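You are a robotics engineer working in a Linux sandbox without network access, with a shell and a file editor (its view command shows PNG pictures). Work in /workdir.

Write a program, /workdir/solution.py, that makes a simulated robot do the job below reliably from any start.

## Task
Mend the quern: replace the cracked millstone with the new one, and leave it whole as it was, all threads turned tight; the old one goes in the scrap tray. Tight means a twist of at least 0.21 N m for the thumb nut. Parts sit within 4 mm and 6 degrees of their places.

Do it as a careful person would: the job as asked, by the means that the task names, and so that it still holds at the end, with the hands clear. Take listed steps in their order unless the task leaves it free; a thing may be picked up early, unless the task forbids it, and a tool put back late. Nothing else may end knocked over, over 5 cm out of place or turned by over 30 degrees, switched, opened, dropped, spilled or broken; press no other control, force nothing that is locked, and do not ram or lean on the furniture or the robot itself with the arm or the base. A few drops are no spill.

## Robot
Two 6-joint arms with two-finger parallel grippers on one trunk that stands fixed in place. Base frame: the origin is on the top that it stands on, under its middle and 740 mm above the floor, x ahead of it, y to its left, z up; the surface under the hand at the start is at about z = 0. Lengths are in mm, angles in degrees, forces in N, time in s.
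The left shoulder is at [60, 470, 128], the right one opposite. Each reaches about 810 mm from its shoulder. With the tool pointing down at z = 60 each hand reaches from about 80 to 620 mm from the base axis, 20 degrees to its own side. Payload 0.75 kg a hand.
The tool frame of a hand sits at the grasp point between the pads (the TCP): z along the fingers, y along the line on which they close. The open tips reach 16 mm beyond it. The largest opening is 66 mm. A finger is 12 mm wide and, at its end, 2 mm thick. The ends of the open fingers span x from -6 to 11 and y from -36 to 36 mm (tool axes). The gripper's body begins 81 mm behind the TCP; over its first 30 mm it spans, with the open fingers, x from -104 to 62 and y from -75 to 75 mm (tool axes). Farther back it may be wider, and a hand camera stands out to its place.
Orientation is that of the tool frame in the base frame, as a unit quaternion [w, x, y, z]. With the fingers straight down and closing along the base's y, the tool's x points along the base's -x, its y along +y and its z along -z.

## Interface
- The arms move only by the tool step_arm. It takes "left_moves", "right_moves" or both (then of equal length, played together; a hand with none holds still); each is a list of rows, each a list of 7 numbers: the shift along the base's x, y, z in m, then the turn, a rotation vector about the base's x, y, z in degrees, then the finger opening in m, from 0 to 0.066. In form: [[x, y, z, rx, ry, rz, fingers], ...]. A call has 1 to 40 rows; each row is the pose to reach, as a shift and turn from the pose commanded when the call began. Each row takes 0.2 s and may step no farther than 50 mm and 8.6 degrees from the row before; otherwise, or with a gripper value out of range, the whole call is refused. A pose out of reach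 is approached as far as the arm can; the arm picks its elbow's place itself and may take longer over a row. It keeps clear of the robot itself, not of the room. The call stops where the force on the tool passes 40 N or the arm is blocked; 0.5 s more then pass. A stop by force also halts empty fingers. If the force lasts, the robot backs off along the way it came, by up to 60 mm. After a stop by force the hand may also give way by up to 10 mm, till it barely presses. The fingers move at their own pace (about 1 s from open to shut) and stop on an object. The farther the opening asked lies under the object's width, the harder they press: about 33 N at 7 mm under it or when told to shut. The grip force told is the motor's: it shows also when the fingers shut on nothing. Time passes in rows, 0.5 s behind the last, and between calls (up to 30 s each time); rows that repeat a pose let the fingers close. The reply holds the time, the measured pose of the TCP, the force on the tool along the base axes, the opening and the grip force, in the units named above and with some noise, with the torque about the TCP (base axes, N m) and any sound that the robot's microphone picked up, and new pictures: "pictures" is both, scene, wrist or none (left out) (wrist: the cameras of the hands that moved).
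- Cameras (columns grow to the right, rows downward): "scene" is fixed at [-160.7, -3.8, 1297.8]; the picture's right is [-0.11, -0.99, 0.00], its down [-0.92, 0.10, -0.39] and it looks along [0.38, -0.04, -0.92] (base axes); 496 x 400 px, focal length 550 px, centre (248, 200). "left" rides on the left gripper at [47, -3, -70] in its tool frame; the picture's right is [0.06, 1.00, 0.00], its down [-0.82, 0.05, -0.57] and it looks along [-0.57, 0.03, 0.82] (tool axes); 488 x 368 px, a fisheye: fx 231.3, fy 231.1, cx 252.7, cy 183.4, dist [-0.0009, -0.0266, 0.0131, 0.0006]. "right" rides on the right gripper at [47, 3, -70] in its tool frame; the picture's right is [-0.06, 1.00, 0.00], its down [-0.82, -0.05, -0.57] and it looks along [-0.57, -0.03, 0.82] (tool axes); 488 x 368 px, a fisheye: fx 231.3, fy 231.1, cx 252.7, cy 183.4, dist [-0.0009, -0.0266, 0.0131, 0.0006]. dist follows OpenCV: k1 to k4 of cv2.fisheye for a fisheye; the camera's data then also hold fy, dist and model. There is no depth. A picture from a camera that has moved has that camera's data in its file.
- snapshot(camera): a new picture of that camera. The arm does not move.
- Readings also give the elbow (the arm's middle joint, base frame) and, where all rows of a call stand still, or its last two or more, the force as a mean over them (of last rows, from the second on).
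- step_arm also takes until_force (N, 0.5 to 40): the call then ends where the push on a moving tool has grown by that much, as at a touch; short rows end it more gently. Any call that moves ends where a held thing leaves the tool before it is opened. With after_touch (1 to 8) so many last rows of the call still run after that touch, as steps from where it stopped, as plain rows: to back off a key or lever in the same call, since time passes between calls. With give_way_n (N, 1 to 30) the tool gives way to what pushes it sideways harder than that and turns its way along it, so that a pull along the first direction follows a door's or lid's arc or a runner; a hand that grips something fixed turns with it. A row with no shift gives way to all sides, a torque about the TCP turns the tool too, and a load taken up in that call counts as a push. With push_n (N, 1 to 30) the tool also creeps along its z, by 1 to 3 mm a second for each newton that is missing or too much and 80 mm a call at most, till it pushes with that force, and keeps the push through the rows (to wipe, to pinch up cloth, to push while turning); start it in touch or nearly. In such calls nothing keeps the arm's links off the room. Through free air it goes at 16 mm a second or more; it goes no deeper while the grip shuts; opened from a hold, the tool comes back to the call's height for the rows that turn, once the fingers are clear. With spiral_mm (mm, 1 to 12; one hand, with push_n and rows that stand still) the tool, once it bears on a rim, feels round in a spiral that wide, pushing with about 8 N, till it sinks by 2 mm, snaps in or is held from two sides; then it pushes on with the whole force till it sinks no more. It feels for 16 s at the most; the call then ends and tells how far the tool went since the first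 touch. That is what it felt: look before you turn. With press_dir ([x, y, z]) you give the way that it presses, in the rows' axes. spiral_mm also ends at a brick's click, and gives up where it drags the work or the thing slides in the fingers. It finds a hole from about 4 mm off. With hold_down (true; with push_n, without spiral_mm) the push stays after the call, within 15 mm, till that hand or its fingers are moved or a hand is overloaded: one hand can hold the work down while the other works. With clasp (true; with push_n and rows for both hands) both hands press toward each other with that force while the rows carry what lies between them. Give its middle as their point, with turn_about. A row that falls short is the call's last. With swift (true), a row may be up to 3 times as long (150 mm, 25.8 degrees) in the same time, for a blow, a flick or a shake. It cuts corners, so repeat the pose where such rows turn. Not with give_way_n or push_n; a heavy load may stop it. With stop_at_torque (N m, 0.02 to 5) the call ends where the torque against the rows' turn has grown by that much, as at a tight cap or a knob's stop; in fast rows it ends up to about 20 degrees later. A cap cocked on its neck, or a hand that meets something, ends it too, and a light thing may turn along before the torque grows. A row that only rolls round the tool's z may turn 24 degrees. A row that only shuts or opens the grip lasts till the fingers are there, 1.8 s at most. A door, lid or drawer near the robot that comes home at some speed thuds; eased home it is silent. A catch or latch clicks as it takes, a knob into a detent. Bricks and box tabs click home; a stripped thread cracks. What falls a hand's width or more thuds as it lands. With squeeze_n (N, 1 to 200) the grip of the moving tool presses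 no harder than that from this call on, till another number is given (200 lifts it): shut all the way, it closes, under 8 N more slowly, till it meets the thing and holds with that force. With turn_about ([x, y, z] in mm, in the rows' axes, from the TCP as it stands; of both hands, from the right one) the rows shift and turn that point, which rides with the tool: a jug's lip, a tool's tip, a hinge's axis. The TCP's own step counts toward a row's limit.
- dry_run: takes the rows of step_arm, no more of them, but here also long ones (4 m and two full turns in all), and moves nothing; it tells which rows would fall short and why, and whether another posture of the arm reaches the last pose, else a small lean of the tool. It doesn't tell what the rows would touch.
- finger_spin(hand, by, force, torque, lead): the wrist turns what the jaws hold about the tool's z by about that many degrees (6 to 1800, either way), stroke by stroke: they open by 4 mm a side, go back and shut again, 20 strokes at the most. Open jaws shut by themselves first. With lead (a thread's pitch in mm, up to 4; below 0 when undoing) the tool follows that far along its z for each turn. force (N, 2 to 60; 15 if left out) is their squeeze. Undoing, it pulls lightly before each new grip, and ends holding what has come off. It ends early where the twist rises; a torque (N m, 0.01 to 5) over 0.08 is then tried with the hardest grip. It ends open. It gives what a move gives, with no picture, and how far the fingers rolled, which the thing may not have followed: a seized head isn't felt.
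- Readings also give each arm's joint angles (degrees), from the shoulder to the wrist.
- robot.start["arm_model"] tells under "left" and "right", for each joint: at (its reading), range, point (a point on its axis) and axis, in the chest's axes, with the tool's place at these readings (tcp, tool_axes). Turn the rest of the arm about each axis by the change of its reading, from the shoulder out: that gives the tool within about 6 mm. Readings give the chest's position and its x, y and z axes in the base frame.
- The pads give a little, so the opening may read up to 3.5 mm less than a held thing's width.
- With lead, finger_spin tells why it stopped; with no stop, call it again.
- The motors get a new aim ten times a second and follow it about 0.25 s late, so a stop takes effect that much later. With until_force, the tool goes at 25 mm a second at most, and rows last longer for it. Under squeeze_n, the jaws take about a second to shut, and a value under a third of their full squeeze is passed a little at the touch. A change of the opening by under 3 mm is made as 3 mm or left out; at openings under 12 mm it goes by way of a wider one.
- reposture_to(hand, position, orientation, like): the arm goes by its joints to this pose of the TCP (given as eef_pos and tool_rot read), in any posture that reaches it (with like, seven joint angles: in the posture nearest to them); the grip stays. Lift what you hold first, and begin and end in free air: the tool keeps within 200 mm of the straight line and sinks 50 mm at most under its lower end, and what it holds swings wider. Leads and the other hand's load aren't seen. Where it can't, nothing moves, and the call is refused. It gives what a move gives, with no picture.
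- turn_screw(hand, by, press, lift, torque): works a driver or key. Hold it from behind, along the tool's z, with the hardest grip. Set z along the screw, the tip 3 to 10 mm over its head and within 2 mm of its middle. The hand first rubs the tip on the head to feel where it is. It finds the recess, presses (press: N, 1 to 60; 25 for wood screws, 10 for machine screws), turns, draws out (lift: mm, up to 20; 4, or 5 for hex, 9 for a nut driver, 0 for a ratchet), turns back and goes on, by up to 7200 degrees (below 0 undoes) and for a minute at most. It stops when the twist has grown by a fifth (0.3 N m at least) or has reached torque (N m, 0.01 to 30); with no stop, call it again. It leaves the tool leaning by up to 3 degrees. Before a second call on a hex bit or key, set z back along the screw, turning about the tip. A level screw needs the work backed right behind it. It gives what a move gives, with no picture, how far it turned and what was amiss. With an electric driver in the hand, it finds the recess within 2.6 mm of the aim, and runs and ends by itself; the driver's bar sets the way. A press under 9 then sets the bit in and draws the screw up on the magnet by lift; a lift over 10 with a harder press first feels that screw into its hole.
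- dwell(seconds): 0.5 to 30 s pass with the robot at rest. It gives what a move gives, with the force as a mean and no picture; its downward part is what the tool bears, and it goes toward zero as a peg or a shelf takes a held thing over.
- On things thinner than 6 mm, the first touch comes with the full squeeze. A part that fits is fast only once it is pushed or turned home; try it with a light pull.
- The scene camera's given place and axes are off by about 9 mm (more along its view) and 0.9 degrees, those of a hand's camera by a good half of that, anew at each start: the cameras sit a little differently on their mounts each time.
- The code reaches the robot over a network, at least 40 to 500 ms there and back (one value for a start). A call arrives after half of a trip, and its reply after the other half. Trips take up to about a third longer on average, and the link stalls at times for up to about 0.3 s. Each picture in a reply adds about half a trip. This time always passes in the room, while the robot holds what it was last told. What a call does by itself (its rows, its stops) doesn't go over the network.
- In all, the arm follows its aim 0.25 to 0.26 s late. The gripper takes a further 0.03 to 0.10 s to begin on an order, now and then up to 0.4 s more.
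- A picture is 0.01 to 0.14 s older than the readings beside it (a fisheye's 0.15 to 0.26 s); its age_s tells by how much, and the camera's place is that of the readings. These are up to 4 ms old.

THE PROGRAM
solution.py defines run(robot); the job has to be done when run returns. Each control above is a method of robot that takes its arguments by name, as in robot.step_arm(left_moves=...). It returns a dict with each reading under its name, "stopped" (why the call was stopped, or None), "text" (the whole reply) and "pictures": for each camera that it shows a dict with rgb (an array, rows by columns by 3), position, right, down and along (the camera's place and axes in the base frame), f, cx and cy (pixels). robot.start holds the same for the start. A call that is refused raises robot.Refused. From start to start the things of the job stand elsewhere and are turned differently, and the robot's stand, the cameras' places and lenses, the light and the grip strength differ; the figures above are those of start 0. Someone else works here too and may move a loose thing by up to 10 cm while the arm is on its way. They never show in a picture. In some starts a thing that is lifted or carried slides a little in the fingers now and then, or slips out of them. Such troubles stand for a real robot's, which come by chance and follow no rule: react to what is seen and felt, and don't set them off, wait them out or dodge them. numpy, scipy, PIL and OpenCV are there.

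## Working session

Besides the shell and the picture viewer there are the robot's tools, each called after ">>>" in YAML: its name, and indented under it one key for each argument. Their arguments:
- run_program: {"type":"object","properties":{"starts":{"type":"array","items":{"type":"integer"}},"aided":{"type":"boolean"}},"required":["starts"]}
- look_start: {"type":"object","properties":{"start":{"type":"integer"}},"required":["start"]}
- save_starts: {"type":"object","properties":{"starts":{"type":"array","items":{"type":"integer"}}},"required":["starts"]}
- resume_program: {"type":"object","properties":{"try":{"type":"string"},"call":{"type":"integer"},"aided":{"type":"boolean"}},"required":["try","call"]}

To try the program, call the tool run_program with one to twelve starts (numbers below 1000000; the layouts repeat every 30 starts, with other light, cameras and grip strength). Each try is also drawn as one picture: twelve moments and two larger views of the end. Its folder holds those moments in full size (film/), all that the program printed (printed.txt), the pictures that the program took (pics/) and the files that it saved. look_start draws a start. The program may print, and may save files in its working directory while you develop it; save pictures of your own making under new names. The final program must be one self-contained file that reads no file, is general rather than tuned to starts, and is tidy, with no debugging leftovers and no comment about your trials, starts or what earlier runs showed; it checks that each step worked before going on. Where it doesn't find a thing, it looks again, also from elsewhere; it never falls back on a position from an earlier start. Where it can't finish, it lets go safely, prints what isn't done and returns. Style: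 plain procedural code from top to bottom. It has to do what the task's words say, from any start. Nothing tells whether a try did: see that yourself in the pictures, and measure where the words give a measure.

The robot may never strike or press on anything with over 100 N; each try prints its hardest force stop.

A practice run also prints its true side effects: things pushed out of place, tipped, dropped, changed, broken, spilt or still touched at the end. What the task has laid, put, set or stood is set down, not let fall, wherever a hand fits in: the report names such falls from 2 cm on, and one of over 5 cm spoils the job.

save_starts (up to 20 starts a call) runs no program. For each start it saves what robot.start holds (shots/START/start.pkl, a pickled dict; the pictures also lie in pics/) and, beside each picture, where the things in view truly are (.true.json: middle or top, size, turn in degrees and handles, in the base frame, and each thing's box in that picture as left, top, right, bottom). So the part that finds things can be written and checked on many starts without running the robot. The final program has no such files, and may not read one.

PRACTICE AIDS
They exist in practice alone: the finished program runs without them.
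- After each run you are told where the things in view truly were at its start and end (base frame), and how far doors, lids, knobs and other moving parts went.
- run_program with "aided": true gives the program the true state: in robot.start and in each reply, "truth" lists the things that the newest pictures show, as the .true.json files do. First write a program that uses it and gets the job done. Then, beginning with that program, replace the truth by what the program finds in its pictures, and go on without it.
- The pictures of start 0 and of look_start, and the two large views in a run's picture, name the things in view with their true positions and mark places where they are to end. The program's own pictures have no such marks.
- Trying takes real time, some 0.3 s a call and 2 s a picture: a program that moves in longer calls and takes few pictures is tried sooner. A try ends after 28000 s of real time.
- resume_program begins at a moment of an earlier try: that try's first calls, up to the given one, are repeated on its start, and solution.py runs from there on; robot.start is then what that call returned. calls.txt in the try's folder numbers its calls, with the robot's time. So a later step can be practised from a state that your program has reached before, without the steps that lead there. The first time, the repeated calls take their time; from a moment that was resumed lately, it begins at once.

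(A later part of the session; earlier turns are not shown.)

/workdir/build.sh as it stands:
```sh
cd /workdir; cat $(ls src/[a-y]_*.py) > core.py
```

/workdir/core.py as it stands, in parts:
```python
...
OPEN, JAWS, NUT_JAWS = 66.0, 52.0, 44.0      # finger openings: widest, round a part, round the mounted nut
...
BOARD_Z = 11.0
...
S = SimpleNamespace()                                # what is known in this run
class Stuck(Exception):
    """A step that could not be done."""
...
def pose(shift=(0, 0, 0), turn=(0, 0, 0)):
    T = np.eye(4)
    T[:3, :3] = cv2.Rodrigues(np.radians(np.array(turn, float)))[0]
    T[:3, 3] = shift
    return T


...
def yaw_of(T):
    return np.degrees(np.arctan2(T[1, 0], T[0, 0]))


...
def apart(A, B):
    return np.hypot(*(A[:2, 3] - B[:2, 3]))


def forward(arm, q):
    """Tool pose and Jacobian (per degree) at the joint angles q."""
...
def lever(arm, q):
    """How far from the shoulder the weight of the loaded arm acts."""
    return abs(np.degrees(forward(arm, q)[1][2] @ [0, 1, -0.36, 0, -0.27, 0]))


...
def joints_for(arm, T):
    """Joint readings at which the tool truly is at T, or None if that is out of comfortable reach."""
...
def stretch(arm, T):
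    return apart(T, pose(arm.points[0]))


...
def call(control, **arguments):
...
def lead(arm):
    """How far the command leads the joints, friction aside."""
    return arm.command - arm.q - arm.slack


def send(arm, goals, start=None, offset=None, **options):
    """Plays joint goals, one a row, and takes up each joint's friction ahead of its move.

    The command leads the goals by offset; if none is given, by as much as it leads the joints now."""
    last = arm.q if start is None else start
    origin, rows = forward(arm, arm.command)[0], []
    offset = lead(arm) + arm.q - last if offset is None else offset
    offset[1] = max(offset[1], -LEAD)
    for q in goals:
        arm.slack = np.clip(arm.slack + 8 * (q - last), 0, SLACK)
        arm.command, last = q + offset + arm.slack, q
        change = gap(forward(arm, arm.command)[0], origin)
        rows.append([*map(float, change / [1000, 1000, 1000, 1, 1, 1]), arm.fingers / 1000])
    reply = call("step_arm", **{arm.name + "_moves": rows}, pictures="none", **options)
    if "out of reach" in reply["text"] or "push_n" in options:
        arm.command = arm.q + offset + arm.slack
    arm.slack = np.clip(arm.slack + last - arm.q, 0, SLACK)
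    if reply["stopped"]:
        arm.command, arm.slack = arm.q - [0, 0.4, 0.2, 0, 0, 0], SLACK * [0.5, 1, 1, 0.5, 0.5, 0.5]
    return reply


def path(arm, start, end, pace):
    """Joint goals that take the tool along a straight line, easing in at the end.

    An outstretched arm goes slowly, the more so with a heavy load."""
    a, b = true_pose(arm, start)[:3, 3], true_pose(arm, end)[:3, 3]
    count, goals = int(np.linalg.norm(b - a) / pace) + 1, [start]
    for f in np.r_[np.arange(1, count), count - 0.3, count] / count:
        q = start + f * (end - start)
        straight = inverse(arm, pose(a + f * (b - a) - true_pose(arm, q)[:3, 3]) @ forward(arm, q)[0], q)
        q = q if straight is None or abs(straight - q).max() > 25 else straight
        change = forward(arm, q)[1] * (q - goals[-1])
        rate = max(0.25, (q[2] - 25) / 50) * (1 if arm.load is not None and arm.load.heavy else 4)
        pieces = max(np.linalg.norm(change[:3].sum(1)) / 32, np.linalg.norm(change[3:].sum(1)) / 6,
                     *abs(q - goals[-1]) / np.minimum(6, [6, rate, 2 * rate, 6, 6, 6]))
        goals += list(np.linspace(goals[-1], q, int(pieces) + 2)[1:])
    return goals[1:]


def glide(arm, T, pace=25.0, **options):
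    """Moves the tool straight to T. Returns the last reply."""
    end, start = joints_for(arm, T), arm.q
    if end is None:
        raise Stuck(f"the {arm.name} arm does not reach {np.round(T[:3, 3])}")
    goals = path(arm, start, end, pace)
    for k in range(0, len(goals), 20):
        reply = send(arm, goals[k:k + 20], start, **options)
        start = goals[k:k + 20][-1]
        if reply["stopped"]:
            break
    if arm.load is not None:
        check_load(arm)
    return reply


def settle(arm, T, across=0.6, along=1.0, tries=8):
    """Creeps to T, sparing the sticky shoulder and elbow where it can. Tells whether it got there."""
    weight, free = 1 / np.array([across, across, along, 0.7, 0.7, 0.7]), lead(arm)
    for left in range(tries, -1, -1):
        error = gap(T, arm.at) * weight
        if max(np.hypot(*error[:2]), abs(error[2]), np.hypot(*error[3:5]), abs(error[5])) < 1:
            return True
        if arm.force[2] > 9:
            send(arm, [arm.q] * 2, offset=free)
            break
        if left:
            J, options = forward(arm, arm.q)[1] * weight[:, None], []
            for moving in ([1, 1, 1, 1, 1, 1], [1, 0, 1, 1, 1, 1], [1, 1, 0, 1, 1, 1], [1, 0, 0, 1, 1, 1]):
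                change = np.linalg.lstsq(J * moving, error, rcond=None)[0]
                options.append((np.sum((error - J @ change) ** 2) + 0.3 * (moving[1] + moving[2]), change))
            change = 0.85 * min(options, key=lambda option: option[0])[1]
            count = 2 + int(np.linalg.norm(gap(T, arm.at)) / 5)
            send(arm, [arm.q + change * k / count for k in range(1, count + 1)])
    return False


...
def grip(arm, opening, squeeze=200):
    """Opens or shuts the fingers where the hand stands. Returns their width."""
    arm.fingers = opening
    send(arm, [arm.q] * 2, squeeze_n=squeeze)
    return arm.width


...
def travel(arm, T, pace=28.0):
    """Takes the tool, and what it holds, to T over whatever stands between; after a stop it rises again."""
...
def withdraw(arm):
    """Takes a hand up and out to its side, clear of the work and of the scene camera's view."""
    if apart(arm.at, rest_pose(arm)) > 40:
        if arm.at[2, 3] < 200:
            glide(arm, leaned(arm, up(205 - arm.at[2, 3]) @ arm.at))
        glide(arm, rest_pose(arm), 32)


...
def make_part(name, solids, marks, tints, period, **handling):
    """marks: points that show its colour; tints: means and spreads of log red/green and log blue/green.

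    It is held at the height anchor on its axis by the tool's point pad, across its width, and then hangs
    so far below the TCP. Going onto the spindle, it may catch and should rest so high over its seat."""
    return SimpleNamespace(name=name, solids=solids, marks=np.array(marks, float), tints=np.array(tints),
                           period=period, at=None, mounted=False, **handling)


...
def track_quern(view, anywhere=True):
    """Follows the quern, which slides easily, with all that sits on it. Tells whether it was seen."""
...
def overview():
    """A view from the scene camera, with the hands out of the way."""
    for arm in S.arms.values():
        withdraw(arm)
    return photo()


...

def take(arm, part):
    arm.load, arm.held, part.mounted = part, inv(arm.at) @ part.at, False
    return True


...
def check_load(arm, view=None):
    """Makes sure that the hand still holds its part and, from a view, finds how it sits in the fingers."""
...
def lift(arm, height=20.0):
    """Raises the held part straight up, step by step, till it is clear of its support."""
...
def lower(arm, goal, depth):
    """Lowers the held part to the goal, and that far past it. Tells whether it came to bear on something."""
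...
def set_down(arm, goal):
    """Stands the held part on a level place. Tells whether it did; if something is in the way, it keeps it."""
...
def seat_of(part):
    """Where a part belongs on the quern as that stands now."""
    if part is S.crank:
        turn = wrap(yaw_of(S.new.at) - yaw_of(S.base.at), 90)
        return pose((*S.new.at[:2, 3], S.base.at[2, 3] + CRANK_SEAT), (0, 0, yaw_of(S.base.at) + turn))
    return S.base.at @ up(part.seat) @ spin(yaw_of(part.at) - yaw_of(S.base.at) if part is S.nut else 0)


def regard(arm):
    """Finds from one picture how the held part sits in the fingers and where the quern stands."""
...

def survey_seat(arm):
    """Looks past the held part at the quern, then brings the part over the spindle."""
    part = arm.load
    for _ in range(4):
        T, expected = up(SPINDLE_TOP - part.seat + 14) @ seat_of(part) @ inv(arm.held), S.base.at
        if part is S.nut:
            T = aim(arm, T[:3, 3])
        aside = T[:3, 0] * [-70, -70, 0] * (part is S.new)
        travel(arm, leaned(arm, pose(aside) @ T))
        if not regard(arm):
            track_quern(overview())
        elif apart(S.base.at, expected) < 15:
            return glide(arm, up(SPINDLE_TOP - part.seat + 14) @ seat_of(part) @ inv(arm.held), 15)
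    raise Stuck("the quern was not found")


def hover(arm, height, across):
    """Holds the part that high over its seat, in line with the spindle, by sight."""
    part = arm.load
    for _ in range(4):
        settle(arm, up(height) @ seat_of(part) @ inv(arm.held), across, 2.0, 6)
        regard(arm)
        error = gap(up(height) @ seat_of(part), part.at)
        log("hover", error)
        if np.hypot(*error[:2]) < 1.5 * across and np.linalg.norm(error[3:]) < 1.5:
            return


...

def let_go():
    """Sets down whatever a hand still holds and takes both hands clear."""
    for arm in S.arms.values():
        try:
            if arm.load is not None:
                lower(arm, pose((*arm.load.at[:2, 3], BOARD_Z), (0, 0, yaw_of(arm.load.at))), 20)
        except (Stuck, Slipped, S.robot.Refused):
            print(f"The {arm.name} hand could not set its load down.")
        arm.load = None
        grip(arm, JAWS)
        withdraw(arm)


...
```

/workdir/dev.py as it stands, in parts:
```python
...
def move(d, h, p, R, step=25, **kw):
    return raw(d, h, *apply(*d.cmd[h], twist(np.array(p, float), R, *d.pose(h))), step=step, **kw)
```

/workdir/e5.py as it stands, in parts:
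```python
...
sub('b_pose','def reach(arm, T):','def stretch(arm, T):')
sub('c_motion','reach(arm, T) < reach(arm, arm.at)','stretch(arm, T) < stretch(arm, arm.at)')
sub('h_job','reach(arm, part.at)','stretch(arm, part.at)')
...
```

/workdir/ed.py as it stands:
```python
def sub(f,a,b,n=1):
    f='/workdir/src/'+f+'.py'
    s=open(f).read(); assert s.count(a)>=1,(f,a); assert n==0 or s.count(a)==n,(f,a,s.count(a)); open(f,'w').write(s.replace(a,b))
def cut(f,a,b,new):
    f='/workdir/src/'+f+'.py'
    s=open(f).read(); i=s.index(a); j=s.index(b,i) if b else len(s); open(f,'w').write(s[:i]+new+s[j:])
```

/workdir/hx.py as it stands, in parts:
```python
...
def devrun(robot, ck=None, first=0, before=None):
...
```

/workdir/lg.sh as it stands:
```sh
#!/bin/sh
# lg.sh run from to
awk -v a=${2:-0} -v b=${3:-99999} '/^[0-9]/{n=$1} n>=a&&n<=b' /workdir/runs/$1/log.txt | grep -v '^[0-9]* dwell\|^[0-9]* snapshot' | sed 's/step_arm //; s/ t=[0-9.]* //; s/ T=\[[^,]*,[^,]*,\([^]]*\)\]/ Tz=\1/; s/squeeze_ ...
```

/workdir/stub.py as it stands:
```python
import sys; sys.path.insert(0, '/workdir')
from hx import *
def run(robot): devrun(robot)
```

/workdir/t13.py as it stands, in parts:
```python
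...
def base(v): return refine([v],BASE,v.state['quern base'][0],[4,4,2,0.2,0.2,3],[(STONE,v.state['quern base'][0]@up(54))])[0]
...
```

```bash
cd /workdir && grep -n "send(" src/*.py && cat > e1.py <<'E'
from ed import *
cut('c_motion','def send(','def path(','''def send(arm, goals, offset=None, **options):
    """Plays joint goals, one a row, and takes up each joint's friction ahead of its move.

    The command leads the goals by offset; if none is given, by as much as it leads the joints now."""
    last, origin, rows = arm.q, forward(arm, arm.command)[0], []
    offset = lead(arm) if offset is None else offset
    offset[1] = max(offset[1], -LEAD)
    for q in goals:
        arm.slack = np.clip(arm.slack + 8 * (q - last), 0, SLACK)
        before, arm.command, last = arm.command, q + offset + arm.slack, q
        stride = np.linalg.norm(gap(forward(arm, arm.command)[0], forward(arm, before)[0]).reshape(2, 3), axis=1)
        limit = [47, 23 if np.allclose(before[:5], arm.command[:5]) else 8]
        for command in np.linspace(before, arm.command, int(max(stride / limit)) + 2)[1:]:
            change = gap(forward(arm, command)[0], origin)
            rows.append([*map(float, change / [1000, 1000, 1000, 1, 1, 1]), arm.fingers / 1000])
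    reply = call("step_arm", **{arm.name + "_moves": rows}, pictures="none", **options)
    if "out of reach" in reply["text"] or "push_n" in options:
        arm.command = arm.q + offset + arm.slack
    arm.slack = np.clip(arm.slack + last - arm.q, 0, SLACK)
    if reply["stopped"]:
        arm.command, arm.slack = arm.q - [0, 0.4, 0.2, 0, 0, 0], SLACK * [0.5, 1, 1, 0.5, 0.5, 0.5]
    return reply


''')
cut('c_motion','def glide(','def settle(','''def glide(arm, T, pace=25.0):
    """Moves the tool straight to T, aiming anew after each stretch. Returns the last reply."""
    end = joints_for(arm, T)
    if end is None:
        raise Stuck(f"the {arm.name} arm does not reach {np.round(T[:3, 3])}")
    for _ in range(12):
        goals = path(arm, arm.q, end, pace)
        reply = send(arm, goals if len(goals) <= 24 else goals[:18])
        if arm.load is not None:
            check_load(arm)
        if reply["stopped"] or len(goals) <= 24:
            break
    return reply


''')
sub('c_motion','''            count = 2 + int(''','''            change *= min(1, 8 / abs(change).max())
            count = 2 + int(''')
cut('g_hands','def survey_seat(','def hover(','''def step_aside(arm, T):
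    """The pose T, moved so that the camera sees past the held stone, as far as the shoulder bears that."""
    for distance in (70, 50, 30):
        aside = pose(T[:3, 0] * [-distance, -distance, 0]) @ T
        q = joints_for(arm, aside)
        if q is not None and lever(arm, q) < BURDEN:
            return aside
    return T


def survey_seat(arm):
    """Looks past the held part at the quern, then brings the part over the spindle."""
    part = arm.load
    for _ in range(4):
        T, expected = up(SPINDLE_TOP - part.seat + 14) @ seat_of(part) @ inv(arm.held), S.base.at
        travel(arm, aim(arm, T[:3, 3]) if part is S.nut else step_aside(arm, T) if part is S.new else T)
        if not regard(arm):
            track_quern(overview())
        elif apart(S.base.at, expected) < 15:
            return travel(arm, up(SPINDLE_TOP - part.seat + 14) @ seat_of(part) @ inv(arm.held), 15)
    raise Stuck("the quern was not found")


''')
E
cat ed.py; grep -n "glide(.*=" src/*.py
```

```text
src/c_motion.py:17:def send(arm, goals, start=None, offset=None, **options):
src/c_motion.py:64:        reply = send(arm, goals[k:k + 20], start, **options)
src/c_motion.py:81:            send(arm, [arm.q] * 2, offset=free)
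src/c_motion.py:90:            send(arm, [arm.q + change * k / count for k in range(1, count + 1)])
src/c_motion.py:100:        reply = send(arm, [arm.q + turn * k / count / calls for k in range(1, count + 1)], **options)
src/c_motion.py:114:    send(arm, [arm.q] * 2, squeeze_n=squeeze)
src/c_motion.py:142:        send(arm, goals[1:])
src/g_hands.py:197:            send(arm, [arm.q] * 2, offset=eased)
src/g_hands.py:276:    send(arm, [arm.q] * 2, push_n=5, spiral_mm=3, press_dir=[0, 0, -1])
src/g_hands.py:359:            send(arm, [arm.q] * 2, offset=free)
def sub(f,a,b,n=1):
    f='/workdir/src/'+f+'.py'
    s=open(f).read(); assert s.count(a)>=1,(f,a); assert n==0 or s.count(a)==n,(f,a,s.count(a)); open(f,'w').write(s.replace(a,b))
def cut(f,a,b,new):
    f='/workdir/src/'+f+'.py'
    s=open(f).read(); i=s.index(a); j=s.index(b,i) if b else len(s); open(f,'w').write(s[:i]+new+s[j:])
src/c_motion.py:57:def glide(arm, T, pace=25.0, **options):
```

```bash
cd /workdir && python3 e1.py && sh build.sh && cat > solution.py <<'E'
import sys; sys.path.insert(0, '/workdir')
from hx import *
def run(robot):
    y = robot.start['truth'] and [t for t in robot.start['truth'] if t['name'] == 'quern base']
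    x = y[0]['centre'][0]
    devrun(robot, '031_start42/ck_3.pkl' if x < 320 else '031_start35/ck_3.pkl', first=3)
E
python3 -c "import core"; tail -3 runs/031_start42/calls.txt; sed -n 249,253p runs/031_start42/calls.txt | cut -c1-150
```

```text
289 538.0 s dwell
290 538.2 s snapshot
291 541.8 s step_arm
249 443.1 s snapshot
250 444.7 s dwell
251 444.9 s snapshot
252 447.0 s step_arm
253 450.0 s step_arm
```

```bash
cd /workdir && cat > solution.py <<'E'
import sys; sys.path.insert(0, '/workdir')
from hx import *
def run(robot):
    y = [t for t in robot.start['truth'] if t['name'] == 'scrap tray'][0]['centre'][1]
    devrun(robot, '031_start42/ck_3.pkl' if y > -245 else '031_start35/ck_3.pkl', first=3)
E
```

```text
(no output)
```

>>> resume_program:
  try: "031_start35"
  call: 276
  aided: true

```text
start 35: the program ran to its end; ended at 868 s after 324 calls; force stops 0; side effects: none; picture: runs/032_start35/film.png
truly, at the start (base frame, mm): quern base middle [355.0, -53.0, 75.0], turned -75.0 degrees; millstone middle [177.0, 177.0, 40.0], turned 9.0 degrees; quern crank middle [354.0, -46.0, 140.0], turned -75.0 degrees; thumb nut middle [353.0, -44.0, 130.0], turned -75.0 degrees; cracked millstone middle [353.0, -44.0, 94.0], turned -75.0 degrees; scrap top [268.0, -263.0, 15.0], turned -88.0 degrees; quern board middle [330.0, -67.0, 6.0], turned -88.0 degrees; scrap tray middle [268.0, -263.0, 22.0], turned -88.0 degrees; quern leaflet middle [666.0, 65.0, 133.0], turned -91.0 degrees
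truly, at the end (base frame, mm): quern base middle [353.0, -58.0, 75.0], turned -75.0 degrees; millstone middle [350.0, -48.0, 94.0], turned -76.0 degrees; quern crank middle [351.0, -51.0, 139.0], turned -76.0 degrees; thumb nut middle [351.0, -49.0, 130.0], turned 174.0 degrees; cracked millstone middle [268.0, -264.0, 44.0], turned 122.0 degrees; scrap top [268.0, -263.0, 15.0], turned -88.0 degrees; scrap tray middle [268.0, -263.0, 22.0], turned -88.0 degrees; quern board middle [330.0, -67.0, 6.0], turned -88.0 degrees
The new millstone slipped out of the fingers; looking for it.
CHECKPOINT 4 398
CHECKPOINT 5 447
CHECKPOINT 6 595
mended
calls 600 real 594 cpu 17
```

>>> resume_program:
  try: "031_start42"
  call: 251
  aided: true

```text
start 42: the program ran to its end; ended at 854 s after 255 calls; force stops 0; side effects: none; picture: runs/033_start42/film.png
truly, at the start (base frame, mm): quern base middle [289.0, -25.0, 75.0], turned -72.0 degrees; millstone middle [228.0, 187.0, 40.0], turned -53.0 degrees; quern crank middle [287.0, -18.0, 140.0], turned -72.0 degrees; thumb nut middle [286.0, -16.0, 130.0], turned -72.0 degrees; cracked millstone middle [286.0, -16.0, 94.0], turned -72.0 degrees; scrap top [267.0, -230.0, 15.0], turned -88.0 degrees; scrap tray middle [267.0, -230.0, 22.0], turned -88.0 degrees; quern board middle [330.0, -34.0, 6.0], turned -88.0 degrees; quern leaflet middle [636.0, -16.0, 133.0], turned -93.0 degrees
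truly, at the end (base frame, mm): quern base middle [286.0, -35.0, 75.0], turned -74.0 degrees; millstone middle [284.0, -25.0, 94.0], turned -74.0 degrees; quern crank middle [284.0, -27.0, 139.0], turned -74.0 degrees; thumb nut middle [284.0, -26.0, 130.0], turned -175.0 degrees; cracked millstone middle [267.0, -231.0, 44.0], turned -87.0 degrees; scrap top [267.0, -230.0, 15.0], turned -88.0 degrees; scrap tray middle [267.0, -230.0, 22.0], turned -88.0 degrees
CHECKPOINT 4 302
CHECKPOINT 5 354
CHECKPOINT 6 501
mended
calls 506 real 643 cpu 8
```

```bash
cd /workdir && sh lg.sh 032_start35 326 400 170; sh lg.sh 033_start42 270 302 170
```

```text
326 l rows=2 at=[182.1 172. 54.2] tilt=[ 1.1 -0.1] j7=-15.9 F=[-2.3, 2.3, 10.9] Tz= 0.02 w=26.7/33.1
327 l rows=2 at=[182.1 172. 54.2] tilt=[ 1.1 -0.1] j7=-15.9 F=[-0.2, 1.9, 3.9] Tz= 0.04 w=26.7/33.1
 new millstone seen 0.93 [182.3 174.3 11.9] yaw -82.1 tilt 0.4 change [ 0.1 -0.4 0. -0.9 -0.2 -0.1]
330 l rows=2 at=[183.1 172.4 53.7] tilt=[ 1.4 -0.3] j7=-15.9 F=[0.5, 1.7, 0.8] Tz= 0.01 w=51.8/0.1
331 l rows=5 at=[182.5 173.4 100.3] tilt=[ 1.1 -0.4] j7=-16.2 F=[0.5, -0.2, -2.7] Tz= -0.04 w=51.8/0.0
 new millstone seen 0.88 [182.1 174.4 11.9] yaw -81.9 tilt 0.3 change [-0.2 0.1 0. 0. 0.2 0.2]
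 stone tilt 0.86 [182.1 174.4 12. ] yaw -81.9 tilt 0.4
 stone turn [(-82, np.float64(42.5)), (38, np.float64(13.7)), (158, np.float64(13.6))]
334 l rows=8 at=[182.4 173.6 149.5] tilt=[-19.3 -15.5] j7=24.9 F=[1.0, -2.6, 1.6] Tz= 0.07 w=51.8/0.0
 new millstone seen 0.88 [181.9 175.2 11.9] yaw -81.8 tilt 0.5 change [-0.2 0.9 -0.1 -0.1 -0.2 0.1]
 stone tilt 0.96 [181.9 175.3 11.9] yaw -81.8 tilt 0.4
 stone turn [(-82, np.float64(31.0)), (38, np.float64(10.9)), (158, np.float64(14.2))]
337 l rows=6 at=[181.3 174. 83.3] tilt=[-18.9 -15.4] j7=31.0 F=[-0.2, 0.5, 1.5] Tz= -0.02 w=51.8/0.0
 new millstone seen 0.85 [182.9 174.9 12. ] yaw -81.8 tilt 0.7 change [ 0.9 -0.4 0.1 0. -0.2 -0.1]
 stone tilt 0.82 [182.8 175. 12.2] yaw -81.8 tilt 0.6
 stone turn [(-82, np.float64(33.6)), (38, np.float64(9.2)), (158, np.float64(12.5))]
340 l rows=4 at=[183.7 173.9 62.2] tilt=[-18.6 -15.6] j7=33.5 F=[0.5, -0.2, 1.6] Tz= 0.03 w=51.8/0.2
341 l rows=2 at=[181.9 174.9 57.2] tilt=[-18.5 -15.3] j7=33.8 F=[-0.2, -1.5, 1.7] Tz= 0.04 w=51.8/0.1
342 l rows=2 at=[183.3 174.8 61.6] tilt=[-19.1 -15.5] j7=33.1 F=[0.8, -3.1, -0.3] Tz= -0.02 w=51.8/0.0
343 l rows=2 at=[182.6 175.8 57.1] tilt=[-18.8 -15.5] j7=33.8 F=[0.2, 1.2, 1.0] Tz= -0.06 w=51.8/0.1
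344 l rows=2 at=[182.5 176.1 56.6] tilt=[-18.6 -15.4] j7=33.8 F=[-1.0, 1.3, 0.7] Tz= -0.06 w=51.8/0.1
345 l rows=2 at=[182. 176. 57.] tilt=[-18.4 -15.3] j7=33.6 F=[-1.0, 2.7, -1.5] Tz= -0.07 w=51.8/0.1
 new millstone seen 0.81 [182.9 174.7 11.9] yaw -81.7 tilt 0.5 change [ 0.1 -0.3 -0.1 0.1 0.2 0.1]
348 l rows=2 at=[182.5 175.7 57.2] tilt=[-18.5 -15.2] j7=33.0 F=[-1.4, 2.4, -1.0] Tz= -0.07 w=51.8/0.0
349 l rows=2 at=[182.7 174.7 58.7] tilt=[-18.4 -15.3] j7=33.2 F=[-1.0, 2.7, -1.5] Tz= -0.07 w=51.8/0.0
 new millstone seen 0.77 [182.7 174.9 12.2] yaw -82.3 tilt 0.6 change [-0.2 0.2 0.3 0.1 -0.1 -0.6]
352 l rows=2 at=[182.6 174.9 58.9] tilt=[-18.1 -15. ] j7=32.9 F=[-0.2, 2.7, -0.5] Tz= -0.08 w=26.7/33.0
353 l rows=3 at=[182.7 175.5 68.3] tilt=[-18.1 -14.9] j7=30.7 F=[0.3, -0.6, -8.2] Tz= -0.08 w=26.7/32.8
354 l rows=4 at=[183.1 174.8 85.9] tilt=[-18.2 -15. ] j7=29.4 F=[-0.3, 0.5, -8.9] Tz= -0.04 w=26.7/33.0
 new millstone seen 0.81 [183.4 175. 39.5] yaw -81.7 tilt 0.6 change [ 0.2 0.5 -0.1 0.5 0.3 0.6]
357 l rows=8 at=[182.9 175.1 208.5] tilt=[-18.1 -15.2] j7=22.5 F=[0.3, -1.2, -7.9] Tz= -0.01 w=26.7/33.3
358 l rows=18 at=[266.9 68.3 203.7] tilt=[-17. -15.8] j7=18.0 F=[-2.2, 3.6, -7.0] Tz= -0.04 w=26.7/32.9
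359 l rows=18 at=[323.1 0.2 199.2] tilt=[-16.1 -16.5] j7=16.6 F=[-2.1, 5.1, -7.9] Tz= 0.01 w=26.7/32.9
360 l rows=18 at=[351.3 -36.2 196.3] tilt=[-15.7 -16.3] j7=15.8 F=[-3.8, 6.3, -7.2] Tz= -0.02 w=26.7/32.9
361 l rows=8 at=[360.2 -46.3 196.5] tilt=[-16. -16.6] j7=15.7 F=[-2.8, 6.3, -6.9] Tz= 0.02 w=26.7/32.9
362 l rows=5 at=[360.6 -47.5 187.8] tilt=[-16. -16.6] j7=16.0 F=[4.9, -8.8, -2.5] Tz= 0.01 w=26.7/33.4
 new millstone seen 0.72 [360.2 -46.7 140.7] yaw -74.1 tilt 1.4 change [-0.1 0.2 -0.3 0.4 0.3 0.3]
 quern seen 0.92 [356.3 -47.2 10.7] yaw -73.9 tilt 0.0
365 l rows=5 at=[355.6 -47.3 195.9] tilt=[-16.9 -17.4] j7=16.9 F=[5.2, -10.2, -3.2] Tz= 0.01 w=26.7/33.4
366 l rows=3 at=[356.1 -47.7 191.2] tilt=[-17. -17.6] j7=17.4 F=[5.5, -10.6, -4.3] Tz= 0.04 w=26.7/33.5
367 l rows=2 at=[355.5 -46.3 191.1] tilt=[-17. -17.5] j7=17.3 F=[3.0, -4.3, -4.9] Tz= 0.02 w=26.7/33.0
368 l rows=2 at=[356.7 -46. 191.2] tilt=[-17.1 -17.5] j7=16.7 F=[3.0, -6.8, -3.7] Tz= 0.01 w=26.7/32.9
369 l rows=2 at=[356.7 -46. 191.7] tilt=[-17.1 -17.5] j7=16.7 F=[2.7, -4.5, -5.5] Tz= -0.01 w=26.7/33.1
370 l rows=2 at=[355.4 -47. 189.8] tilt=[-17.3 -17.8] j7=17.8 F=[4.9, -9.6, -2.7] Tz= 0.03 w=26.7/33.1
 new millstone seen 0.73 [355.5 -47.5 143. ] yaw -73.2 tilt 0.2 change [-0. -0. -0. -0.1 0.1 0.4]
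 quern seen 0.97 [356.1 -47.1 10.7] yaw -73.9 tilt 0.0
 hover [ 0.6 0.4 0.7 0.2 0. -0.7]
373 l rows=2 at=[354.2 -46.6 186.3] tilt=[-17. -17.4] j7=17.1 F=[0.5, -0.2, -7.0] Tz= -0.01 w=26.7/33.1
374 l rows=2 at=[356.1 -46.7 185. ] tilt=[-17.4 -17.4] j7=16.5 F=[2.4, -7.1, -2.3] Tz= 0.05 w=26.7/32.8
375 l rows=2 at=[355.9 -46.6 182.3] tilt=[-17.2 -17.3] j7=16.6 F=[2.9, -5.8, -4.6] Tz= 0.01 w=26.7/32.5
376 l rows=2 at=[355.6 -46.9 180.5] tilt=[-17.9 -17.5] j7=17.2 F=[5.5, -9.5, -3.3] Tz= -0.01 w=26.7/32.8
377 l rows=2 at=[355.7 -46.6 179.3] tilt=[-17.8 -17.6] j7=17.1 F=[-0.1, 0.3, -5.7] Tz= 0.01 w=26.7/33.5
378 l rows=2 at=[355.5 -46.6 180. ] tilt=[-17.5 -18.1] j7=17.3 F=[-1.7, 2.8, -7.0] Tz= -0.03 w=26.7/33.1
379 l rows=2 at=[355.7 -46.5 180. ] tilt=[-17.6 -17.8] j7=17.3 F=[-2.3, 4.1, -5.0] Tz= -0.03 w=26.7/32.9
380 l rows=2 at=[355.9 -46.8 177.5] tilt=[-17.1 -17.4] j7=16.8 F=[-2.4, 5.0, -6.8] Tz= -0.02 w=26.7/32.9
381 l rows=2 at=[355.9 -47.3 175.7] tilt=[-17.2 -17.2] j7=17.0 F=[3.9, -7.4, -3.4] Tz= -0.02 w=26.7/33.3
382 l rows=2 at=[355.8 -47.2 171.4] tilt=[-17.1 -17.3] j7=17.3 F=[3.7, -7.9, -4.1] Tz= 0.02 w=26.7/33.5
383 l rows=6 at=[356.1 -46.9 150.6] tilt=[-17.4 -17.3] j7=17.5 F=[4.5, -8.5, -3.9] Tz= 0.02 w=26.7/32.9
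384 l rows=4 at=[356.3 -47.4 130. ] tilt=[-17.7 -18. ] j7=18.8 F=[3.4, -3.4, -3.2] Tz= 0.01 w=26.7/32.8
385 l rows=4 at=[356.5 -47.1 126.4] tilt=[-17.6 -17.9] j7=18.8 F=[2.8, -4.3, -1.0] Tz= -0.02 w=26.7/32.7
386 l rows=3 at=[356.5 -46.8 121.4] tilt=[-17.4 -17.7] j7=18.9 F=[3.3, -5.2, -0.4] Tz= 0.0 w=26.7/33.6
387 l rows=2 at=[356.3 -46.9 118.4] tilt=[-17.4 -17.6] j7=18.7 F=[4.0, -3.4, 0.0] Tz= 0.01 w=26.7/33.4
388 l rows=2 at=[356.4 -47. 115.5] tilt=[-17.3 -17.3] j7=18.7 F=[3.8, -5.3, -0.3] Tz= 0.03 w=26.7/33.2
389 l rows=2 at=[356.4 -46.8 112.1] tilt=[-17.4 -17.6] j7=19.4 F=[5.1, -7.1, -0.1] Tz= 0.0 w=26.7/33.6
390 l rows=2 at=[356.5 -46.8 111.4] tilt=[-17.4 -17.6] j7=19.3 F=[0.6, 0.7, 2.6] Tz= 0.08 w=26.7/33.0
391 l rows=2 at=[356.5 -47. 111. ] tilt=[-17.5 -17.7] j7=19.1 F=[1.7, -1.2, 11.0] Tz= 0.17 w=26.7/32.9
392 l rows=2 at=[356.4 -47.1 110.9] tilt=[-17.4 -17.7] j7=19.2 F=[1.6, -1.3, 2.2] Tz= -0.05 w=26.7/32.8
 new millstone seen 0.72 [357.1 -47.7 64.4] yaw -74.3 tilt 0.6 change [ 0.2 -0.3 0.6 -0.3 -0.3 -0.5]
 quern seen 0.67 [357.3 -46.6 11.1] yaw -73.9 tilt 0.0
 slip_on 0 False -0.6312817425312005
 truth millstone [351.0, -45.0, 94.0] yaw -75.0 tilt 0
 truth quern crank [422.0, -233.0, 36.0] yaw -120.0 tilt 0
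 truth thumb nut [231.0, -151.0, 18.0] yaw -132.0 tilt 0
 truth quern base [354.0, -54.0, 75.0] yaw -74.0 tilt 0
395 l rows=2 at=[352.6 -47.1 107.8] tilt=[-17.2 -17.2] j7=19.1 F=[0.9, -0.9, 0.8] Tz= -0.01 w=51.8/0.0
396 l rows=5 at=[351.4 -45. 147.9] tilt=[-16.3 -16.9] j7=17.7 F=[-0.1, -0.9, -2.6] Tz= -0.03 w=51.8/0.1
 quern seen 0.81 [356.6 -46.4 10.8] yaw -73.9 tilt 0.1
 new millstone seen 0.75 [356.1 -46.9 64.8] yaw -74.3 tilt 0.1 change [-0.5 -0.5 -0.1 0.1 -0.1 0.1]
 truth quern base [354.0, -54.0, 75.0] yaw -74.0 tilt 0
 truth millstone [351.0, -45.0, 94.0] yaw -75.0 tilt 0
 truth cracked millstone [268.0, -264.0, 44.0] yaw 122.0 tilt 0
 truth quern crank [422.0, -233.0, 36.0] yaw -120.0 tilt 0
 truth thumb nut [231.0, -151.0, 18.0] yaw -132.0 tilt 0
 truth scrap tray [268.0, -263.0, 22.0] yaw -88.0 tilt 0
 CHECKPOINT 4 398
399 l rows=4 at=[351.1 -45.5 205.7] tilt=[-16.7 -17.2] j7=16.2 F=[-2.6, 6.5, -2.4] Tz= 0.0 w=51.8/0.0
400 l rows=24 at=[286.7 438.3 259.1] tilt=[-0.5 -1.6] j7=-3.0 F=[3.1, -0.7, 0.9] Tz= -0.01 w=51.8/0.0
 new millstone seen 0.84 [231. 184.8 36.1] yaw -54.3 tilt 0.2 change [ 0.1 0.3 -0.4 0.1 0. -0.5]
271 l rows=10 at=[230.5 184.9 210.5] tilt=[-6.8 -5.2] j7=4.8 F=[0.4, -1.0, -8.2] Tz= 0.0 w=26.8/32.6
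272 l rows=18 at=[260.6 76.8 208.6] tilt=[-6.9 -3.8] j7=-0.7 F=[-3.0, 4.8, -7.2] Tz= -0.02 w=26.8/33.2
273 l rows=18 at=[279. 15.1 206.1] tilt=[-7. -3.] j7=-5.0 F=[-2.6, 6.6, -9.1] Tz= 0.0 w=26.8/32.4
274 l rows=23 at=[287.5 -22.1 203.8] tilt=[-7.6 -2.6] j7=-7.2 F=[-4.4, 8.9, -8.6] Tz= -0.01 w=26.8/33.1
275 l rows=6 at=[288. -23.3 193.6] tilt=[-7.5 -2.6] j7=-7.3 F=[5.1, -10.6, -2.2] Tz= -0.02 w=26.8/33.2
 new millstone seen 0.89 [287.6 -21.6 149.6] yaw -71.9 tilt 0.5 change [ 0. 0.2 -0. 0.3 0. 0. ]
 quern seen 0.99 [287.9 -19.5 10.9] yaw -71.8 tilt 0.0
278 l rows=3 at=[287.8 -22.1 193.3] tilt=[-7.7 -2.6] j7=-7.2 F=[5.1, -10.0, -2.1] Tz= 0.02 w=26.8/32.9
279 l rows=3 at=[288.3 -20.4 189. ] tilt=[-8.1 -2.8] j7=-7.3 F=[4.6, -10.9, -2.4] Tz= 0.01 w=26.8/33.0
 new millstone seen 0.87 [288.1 -19.3 145. ] yaw -71.9 tilt 0.3 change [-0. 0. 0. 0. -0. -0.1]
 quern seen 0.98 [287.8 -19.7 10.9] yaw -71.7 tilt 0.0
 hover [-0.4 -0.5 -1. 0.2 0.1 0.1]
282 l rows=2 at=[288.5 -20.1 185.9] tilt=[-8. -2.9] j7=-7.0 F=[2.3, -3.0, -2.9] Tz= -0.02 w=26.8/33.1
283 l rows=2 at=[288.3 -19.7 185.6] tilt=[-7.9 -2.9] j7=-7.3 F=[1.6, -2.6, -2.9] Tz= 0.05 w=26.8/32.8
284 l rows=2 at=[288.6 -20. 183.1] tilt=[-7.9 -2.9] j7=-7.3 F=[1.6, -2.1, -3.4] Tz= 0.02 w=26.8/32.9
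285 l rows=2 at=[287.5 -21.2 179.9] tilt=[-8. -2.5] j7=-7.2 F=[1.0, -1.9, -3.0] Tz= -0.02 w=26.8/33.2
286 l rows=2 at=[287.5 -21.2 177.9] tilt=[-8. -2.6] j7=-7.3 F=[2.4, -3.1, -4.3] Tz= -0.02 w=26.8/32.7
287 l rows=2 at=[288.1 -21.3 173.1] tilt=[-7.8 -2.9] j7=-6.9 F=[3.9, -8.5, -3.2] Tz= 0.02 w=26.8/33.5
288 l rows=2 at=[287.9 -21. 168.6] tilt=[-7.7 -2.9] j7=-6.9 F=[4.5, -8.2, -3.1] Tz= -0.02 w=26.8/32.5
289 l rows=6 at=[288.2 -21.5 146.1] tilt=[-7.9 -2.9] j7=-7.4 F=[3.5, -8.9, -3.5] Tz= 0.01 w=26.8/32.9
290 l rows=4 at=[288.1 -21. 128.2] tilt=[-8.3 -2.9] j7=-7.3 F=[2.7, -7.9, -2.8] Tz= -0.04 w=26.8/33.3
291 l rows=4 at=[288.2 -20.9 121.4] tilt=[-8.5 -3. ] j7=-7.4 F=[2.1, -7.0, -1.9] Tz= 0.01 w=26.8/33.0
292 l rows=3 at=[288.1 -20.7 120.4] tilt=[-8.4 -2.9] j7=-7.4 F=[0.3, -3.1, -1.5] Tz= 0.02 w=26.8/33.0
293 l rows=3 at=[288. -20.8 115.7] tilt=[-8. -2.9] j7=-7.3 F=[1.3, -1.0, -0.7] Tz= 0.01 w=26.8/32.6
294 l rows=2 at=[288. -20.7 115.7] tilt=[-8. -2.9] j7=-7.3 F=[-0.4, 1.0, 4.7] Tz= 0.02 w=26.8/33.0
295 l rows=2 at=[288. -20.7 115.7] tilt=[-8. -2.9] j7=-7.3 F=[0.2, -0.5, 10.0] Tz= 0.03 w=26.8/32.8
296 l rows=2 at=[288.2 -20.8 109.1] tilt=[-7.6 -2.5] j7=-7.5 F=[2.5, -4.5, -2.7] Tz= 0.0 w=26.8/33.1
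 new millstone seen 0.83 [287.7 -19.2 64.9] yaw -71.8 tilt 0.5 change [ 0. -0.1 0. -0.2 -0.1 0. ]
 quern seen 0.76 [287.9 -19.6 11. ] yaw -72.0 tilt 0.0
 slip_on 0 False -0.19580846489752446
 truth millstone [285.0, -16.0, 94.0] yaw -71.0 tilt 0
 truth quern crank [427.0, -121.0, 36.0] yaw 75.0 tilt 0
 truth thumb nut [438.0, -245.0, 18.0] yaw 172.0 tilt 0
 truth quern base [288.0, -26.0, 75.0] yaw -71.0 tilt 0
299 l rows=2 at=[288.4 -21.3 108.8] tilt=[-7.6 -2.7] j7=-7.4 F=[1.0, -2.9, 0.1] Tz= 0.01 w=51.7/0.1
300 l rows=5 at=[286.3 -17.7 149.4] tilt=[-6.5 -2.2] j7=-7.2 F=[1.1, -0.5, -3.3] Tz= 0.02 w=51.7/0.1
 quern seen 0.86 [288. -19.8 10.9] yaw -71.9 tilt 0.1
 new millstone seen 0.82 [287.7 -19.5 65.3] yaw -71.4 tilt 0.1 change [-0.3 0.3 0.4 -0. -0.1 0.3]
 truth quern base [288.0, -26.0, 75.0] yaw -71.0 tilt 0
 truth millstone [285.0, -16.0, 94.0] yaw -71.0 tilt 0
 truth cracked millstone [267.0, -230.0, 44.0] yaw -87.0 tilt 0
 truth quern crank [427.0, -121.0, 36.0] yaw 75.0 tilt 0
 truth thumb nut [438.0, -245.0, 18.0] yaw 172.0 tilt 0
 truth scrap tray [267.0, -229.0, 22.0] yaw -88.0 tilt 0
 CHECKPOINT 4 302
```

View /workdir/runs/032_start35/film.png

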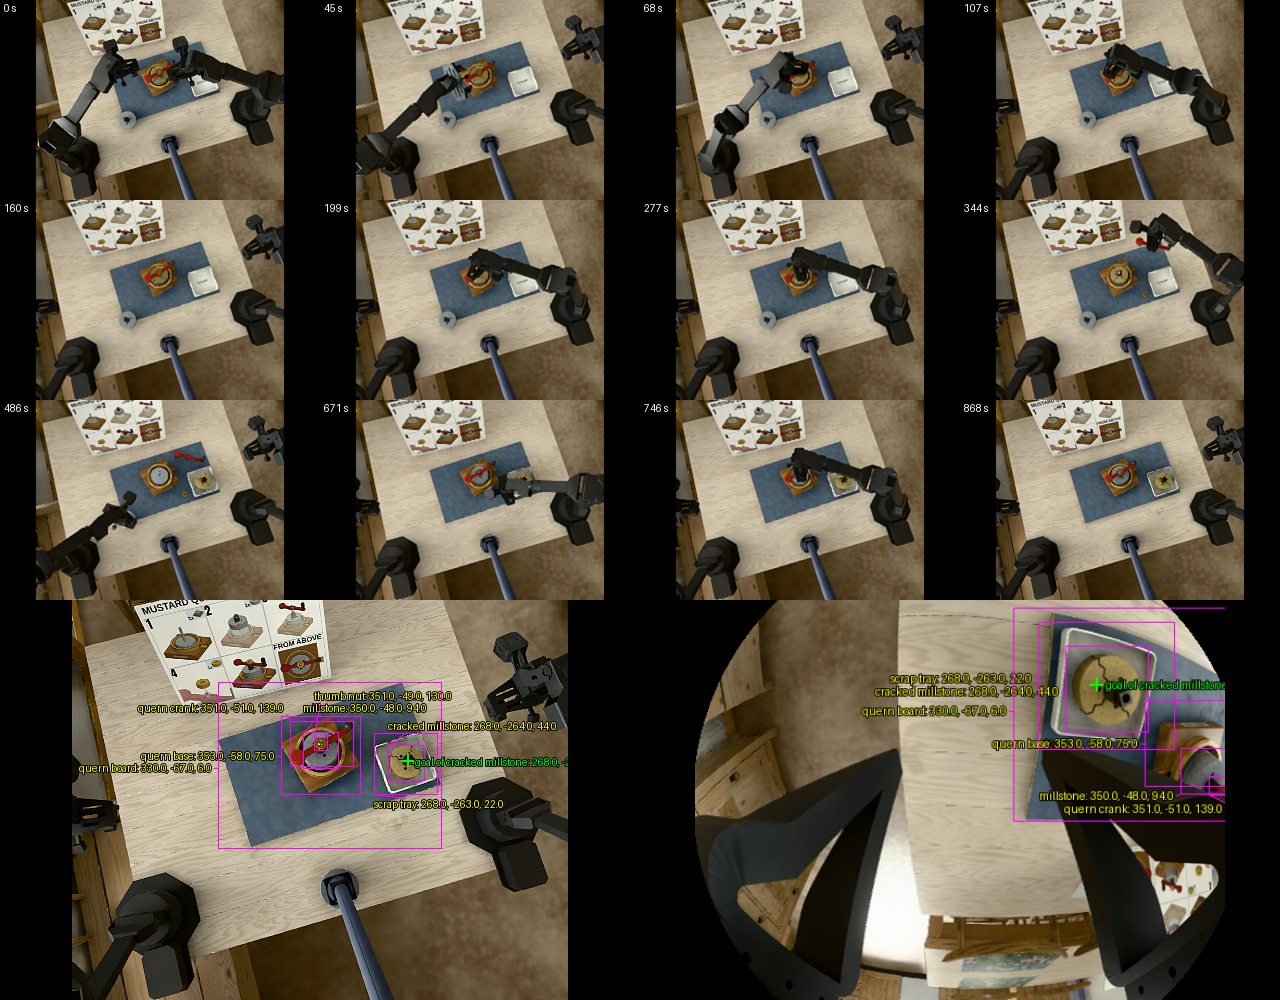

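```bash
cd /workdir && sh lg.sh 033_start42 302 510 170 | grep -n "truth quern base\|stroke\|CHECK\|slip_on" | cut -c1-120; sh lg.sh 032_start35 294 326 170
```

```text
3: truth quern base [288.0, -26.0, 75.0] yaw -71.0 tilt 0
9: CHECKPOINT 4 302
60: slip_on 0 True -0.1531636005167627
64: truth quern base [288.0, -26.0, 75.0] yaw -71.0 tilt 0
69: truth quern base [288.0, -26.0, 75.0] yaw -71.0 tilt 0
75: CHECKPOINT 5 354
111: slip_on 0 True 8.567158361208044
115: truth quern base [288.0, -26.0, 75.0] yaw -71.0 tilt 0
133: stroke from 8.256475246654944 None None 0.05
135: truth quern base [288.0, -26.0, 75.0] yaw -71.0 tilt 0
145: stroke from 6.987832325604614 None None 0.01
147: truth quern base [288.0, -26.0, 75.0] yaw -71.0 tilt 0
158: stroke from 5.871722873468386 None None 0.03
160: truth quern base [288.0, -27.0, 75.0] yaw -72.0 tilt 0
174: stroke from 4.4753581246232415 None None 0.02
176: truth quern base [288.0, -32.0, 75.0] yaw -74.0 tilt 0
193: stroke from 3.063273488235069 None None 0.06
195: truth quern base [288.0, -32.0, 75.0] yaw -74.0 tilt 0
208: stroke from 2.1392035013987396 None None 0.04
210: truth quern base [287.0, -33.0, 75.0] yaw -74.0 tilt 0
238: stroke from 0.6581807989131079 stopped in row 24 (right hand): the torque grew by the amount asked; the commanded p
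240: truth quern base [286.0, -35.0, 75.0] yaw -74.0 tilt 0
246: truth quern base [286.0, -35.0, 75.0] yaw -74.0 tilt 0
252: CHECKPOINT 6 501
294 l rows=2 at=[186.4 172.2 55.2] tilt=[ 0.2 -0.5] j7=44.3 F=[0.2, -0.3, 2.4] Tz= 0.02 w=26.7/33.1
295 l rows=3 at=[185.4 175. 62.4] tilt=[ 0.7 -0.3] j7=44.1 F=[1.0, 0.5, -7.5] Tz= -0.04 w=26.7/33.1
296 l rows=5 at=[186.5 172.5 80.7] tilt=[ 0.2 -0.5] j7=44.1 F=[0.7, -0.9, -8.2] Tz= 0.02 w=26.7/33.1
 new millstone seen 0.80 [184.4 173.4 37.7] yaw 9.1 tilt 0.6 change [ 0. -0.3 -0.2 -0.1 0. -0. ]
299 l rows=16 at=[183.8 169.4 89.7] tilt=[ 0.3 -0.6] j7=-27.9 F=[0.0, 0.1, -1.1] Tz= 0.0 w=0.0/25.4 STOPPED stopped in row 13 (left hand): the held thing left the tool; t
300 l rows=2 at=[183.9 169.4 89.8] tilt=[ 0.3 -0.6] j7=-28.1 F=[-0.3, -0.1, 0.1] Tz= 0.02 w=52.1/0.1
301 l rows=4 at=[183.9 169. 124.2] tilt=[-0.4 -0.8] j7=-28.3 F=[-0.7, -0.8, -1.9] Tz= -0.02 w=52.1/0.0
 new millstone seen 0.70 [185.5 175.1 11.8] yaw 74.3 tilt 0.4 change [ 1. 2.7 0.8 -0.5 -0.2 138. ]
 stone tilt 0.85 [185.6 175.1 11.9] yaw 74.3 tilt 0.5
 stone turn [(-46, np.float64(29.6)), (74, np.float64(14.9)), (-166, np.float64(16.2))]
304 l rows=9 at=[187.5 172.9 145. ] tilt=[-0.6 -1. ] j7=19.0 F=[-0.4, -0.6, -2.3] Tz= 0.0 w=52.1/0.0
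 new millstone seen 0.78 [185.8 175.3 12. ] yaw -46.0 tilt 0.5 change [ 0.2 0.1 0.1 -0. -0. -0.3]
 stone tilt 0.85 [185.8 175.2 12. ] yaw -46.0 tilt 0.6
 stone turn [(-46, np.float64(25.7)), (74, np.float64(15.0)), (-166, np.float64(15.6))]
307 l rows=6 at=[188.1 172.7 82.3] tilt=[-0.3 -0.7] j7=18.7 F=[-0.4, 0.0, 1.8] Tz= 0.0 w=52.1/0.1
 new millstone seen 0.88 [186.6 174.9 12. ] yaw -45.6 tilt 0.6 change [ 0.8 -0.3 -0. 0.1 -0.1 0.3]
 stone tilt 0.87 [186.6 174.9 12. ] yaw -45.6 tilt 0.6
 stone turn [(-46, np.float64(33.8)), (74, np.float64(9.7)), (-166, np.float64(9.8))]
310 l rows=4 at=[188.4 171.4 59.7] tilt=[-0. -0.5] j7=19.0 F=[-0.3, -0.5, 2.3] Tz= 0.04 w=52.1/0.0
311 l rows=2 at=[188. 172.4 55.8] tilt=[ 0.1 -0.6] j7=19.2 F=[0.4, -0.5, 2.4] Tz= 0.01 w=52.1/0.2
 new millstone seen 0.83 [186.7 174.7 11.8] yaw -45.6 tilt 0.6 change [ 0.1 -0.2 -0.2 -0.1 0.1 0. ]
314 l rows=2 at=[187.5 173.1 54.4] tilt=[ 0.3 -0.3] j7=19.0 F=[0.0, -1.7, 6.5] Tz= 0.07 w=26.7/33.0
315 l rows=3 at=[186.4 176. 61.5] tilt=[ 0.8 -0.2] j7=19.1 F=[-0.8, -0.1, -8.3] Tz= 0.01 w=26.7/33.1
316 l rows=5 at=[187.7 173.1 81.8] tilt=[ 0.1 -0.2] j7=18.6 F=[0.5, -2.0, -6.5] Tz= 0.03 w=26.7/32.6
 new millstone seen 0.83 [186.7 174.1 39.9] yaw -46.2 tilt 0.6 change [-0. 0. 0.1 0. 0. -0.4]
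319 l rows=7 at=[183.6 172. 81.8] tilt=[1. 0.1] j7=-16.5 F=[-0.9, 2.9, -5.6] Tz= 0.0 w=26.7/32.9
 new millstone seen 0.92 [183.3 174.6 39.4] yaw -82.1 tilt 1.1 change [ 0. 0.1 0.2 0.1 -0. 0. ]
322 l rows=5 at=[182.9 170.8 68. ] tilt=[1. 0.1] j7=-16.2 F=[0.6, -0.1, -2.9] Tz= -0.02 w=26.7/32.9
323 l rows=3 at=[182.6 171.2 63.4] tilt=[1. 0.] j7=-16.2 F=[0.7, 0.0, -3.4] Tz= 0.01 w=26.7/33.4
324 l rows=2 at=[182.8 170.3 58.9] tilt=[1.1 0. ] j7=-16.1 F=[-0.9, 0.2, -3.0] Tz= 0.01 w=26.7/33.2
325 l rows=2 at=[182.1 171.8 54.6] tilt=[1.1 0. ] j7=-16.0 F=[-0.4, 0.6, 0.5] Tz= 0.0 w=26.7/32.7
326 l rows=2 at=[182.1 172. 54.2] tilt=[ 1.1 -0.1] j7=-15.9 F=[-2.3, 2.3, 10.9] Tz= 0.02 w=26.7/33.1
```

```bash
cd /workdir && cat > e2.py <<'E'
from ed import *
sub('g_hands','''def take(arm, part):
''','''def take(arm, part):
    part.home = None if part.mounted else part.at
''')
cut('h_job','def let_go(','STEPS = ','''def put_back(arm):
    """Stands the held part where it was picked up or, if it came off the quern, on what is under it."""
    part = arm.load
    if part.home is not None:
        lift(arm, 5)
        set_down(arm, part.home)
    if arm.load is not None:
        lower(arm, pose((*part.at[:2, 3], BOARD_Z), (0, 0, yaw_of(part.at))), 20)


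def let_go():
    """Sets down whatever a hand still holds and takes both hands clear."""
    for arm in S.arms.values():
        try:
            if arm.load is not None:
                put_back(arm)
        except (Stuck, Slipped, S.robot.Refused) as trouble:
            print(f"The {arm.name} hand could not set its load down: {trouble}.")
        try:
            arm.load = None
            grip(arm, JAWS)
            withdraw(arm)
        except (Stuck, S.robot.Refused) as trouble:
            print(f"The {arm.name} hand could not be taken clear: {trouble}.")


''')
sub('f_parts','at=None, mounted=False,','at=None, home=None, mounted=False,')
E
python3 e2.py && sh build.sh && python3 -c "import core" && cp stub.py solution.py
```

```text
(no output)
```

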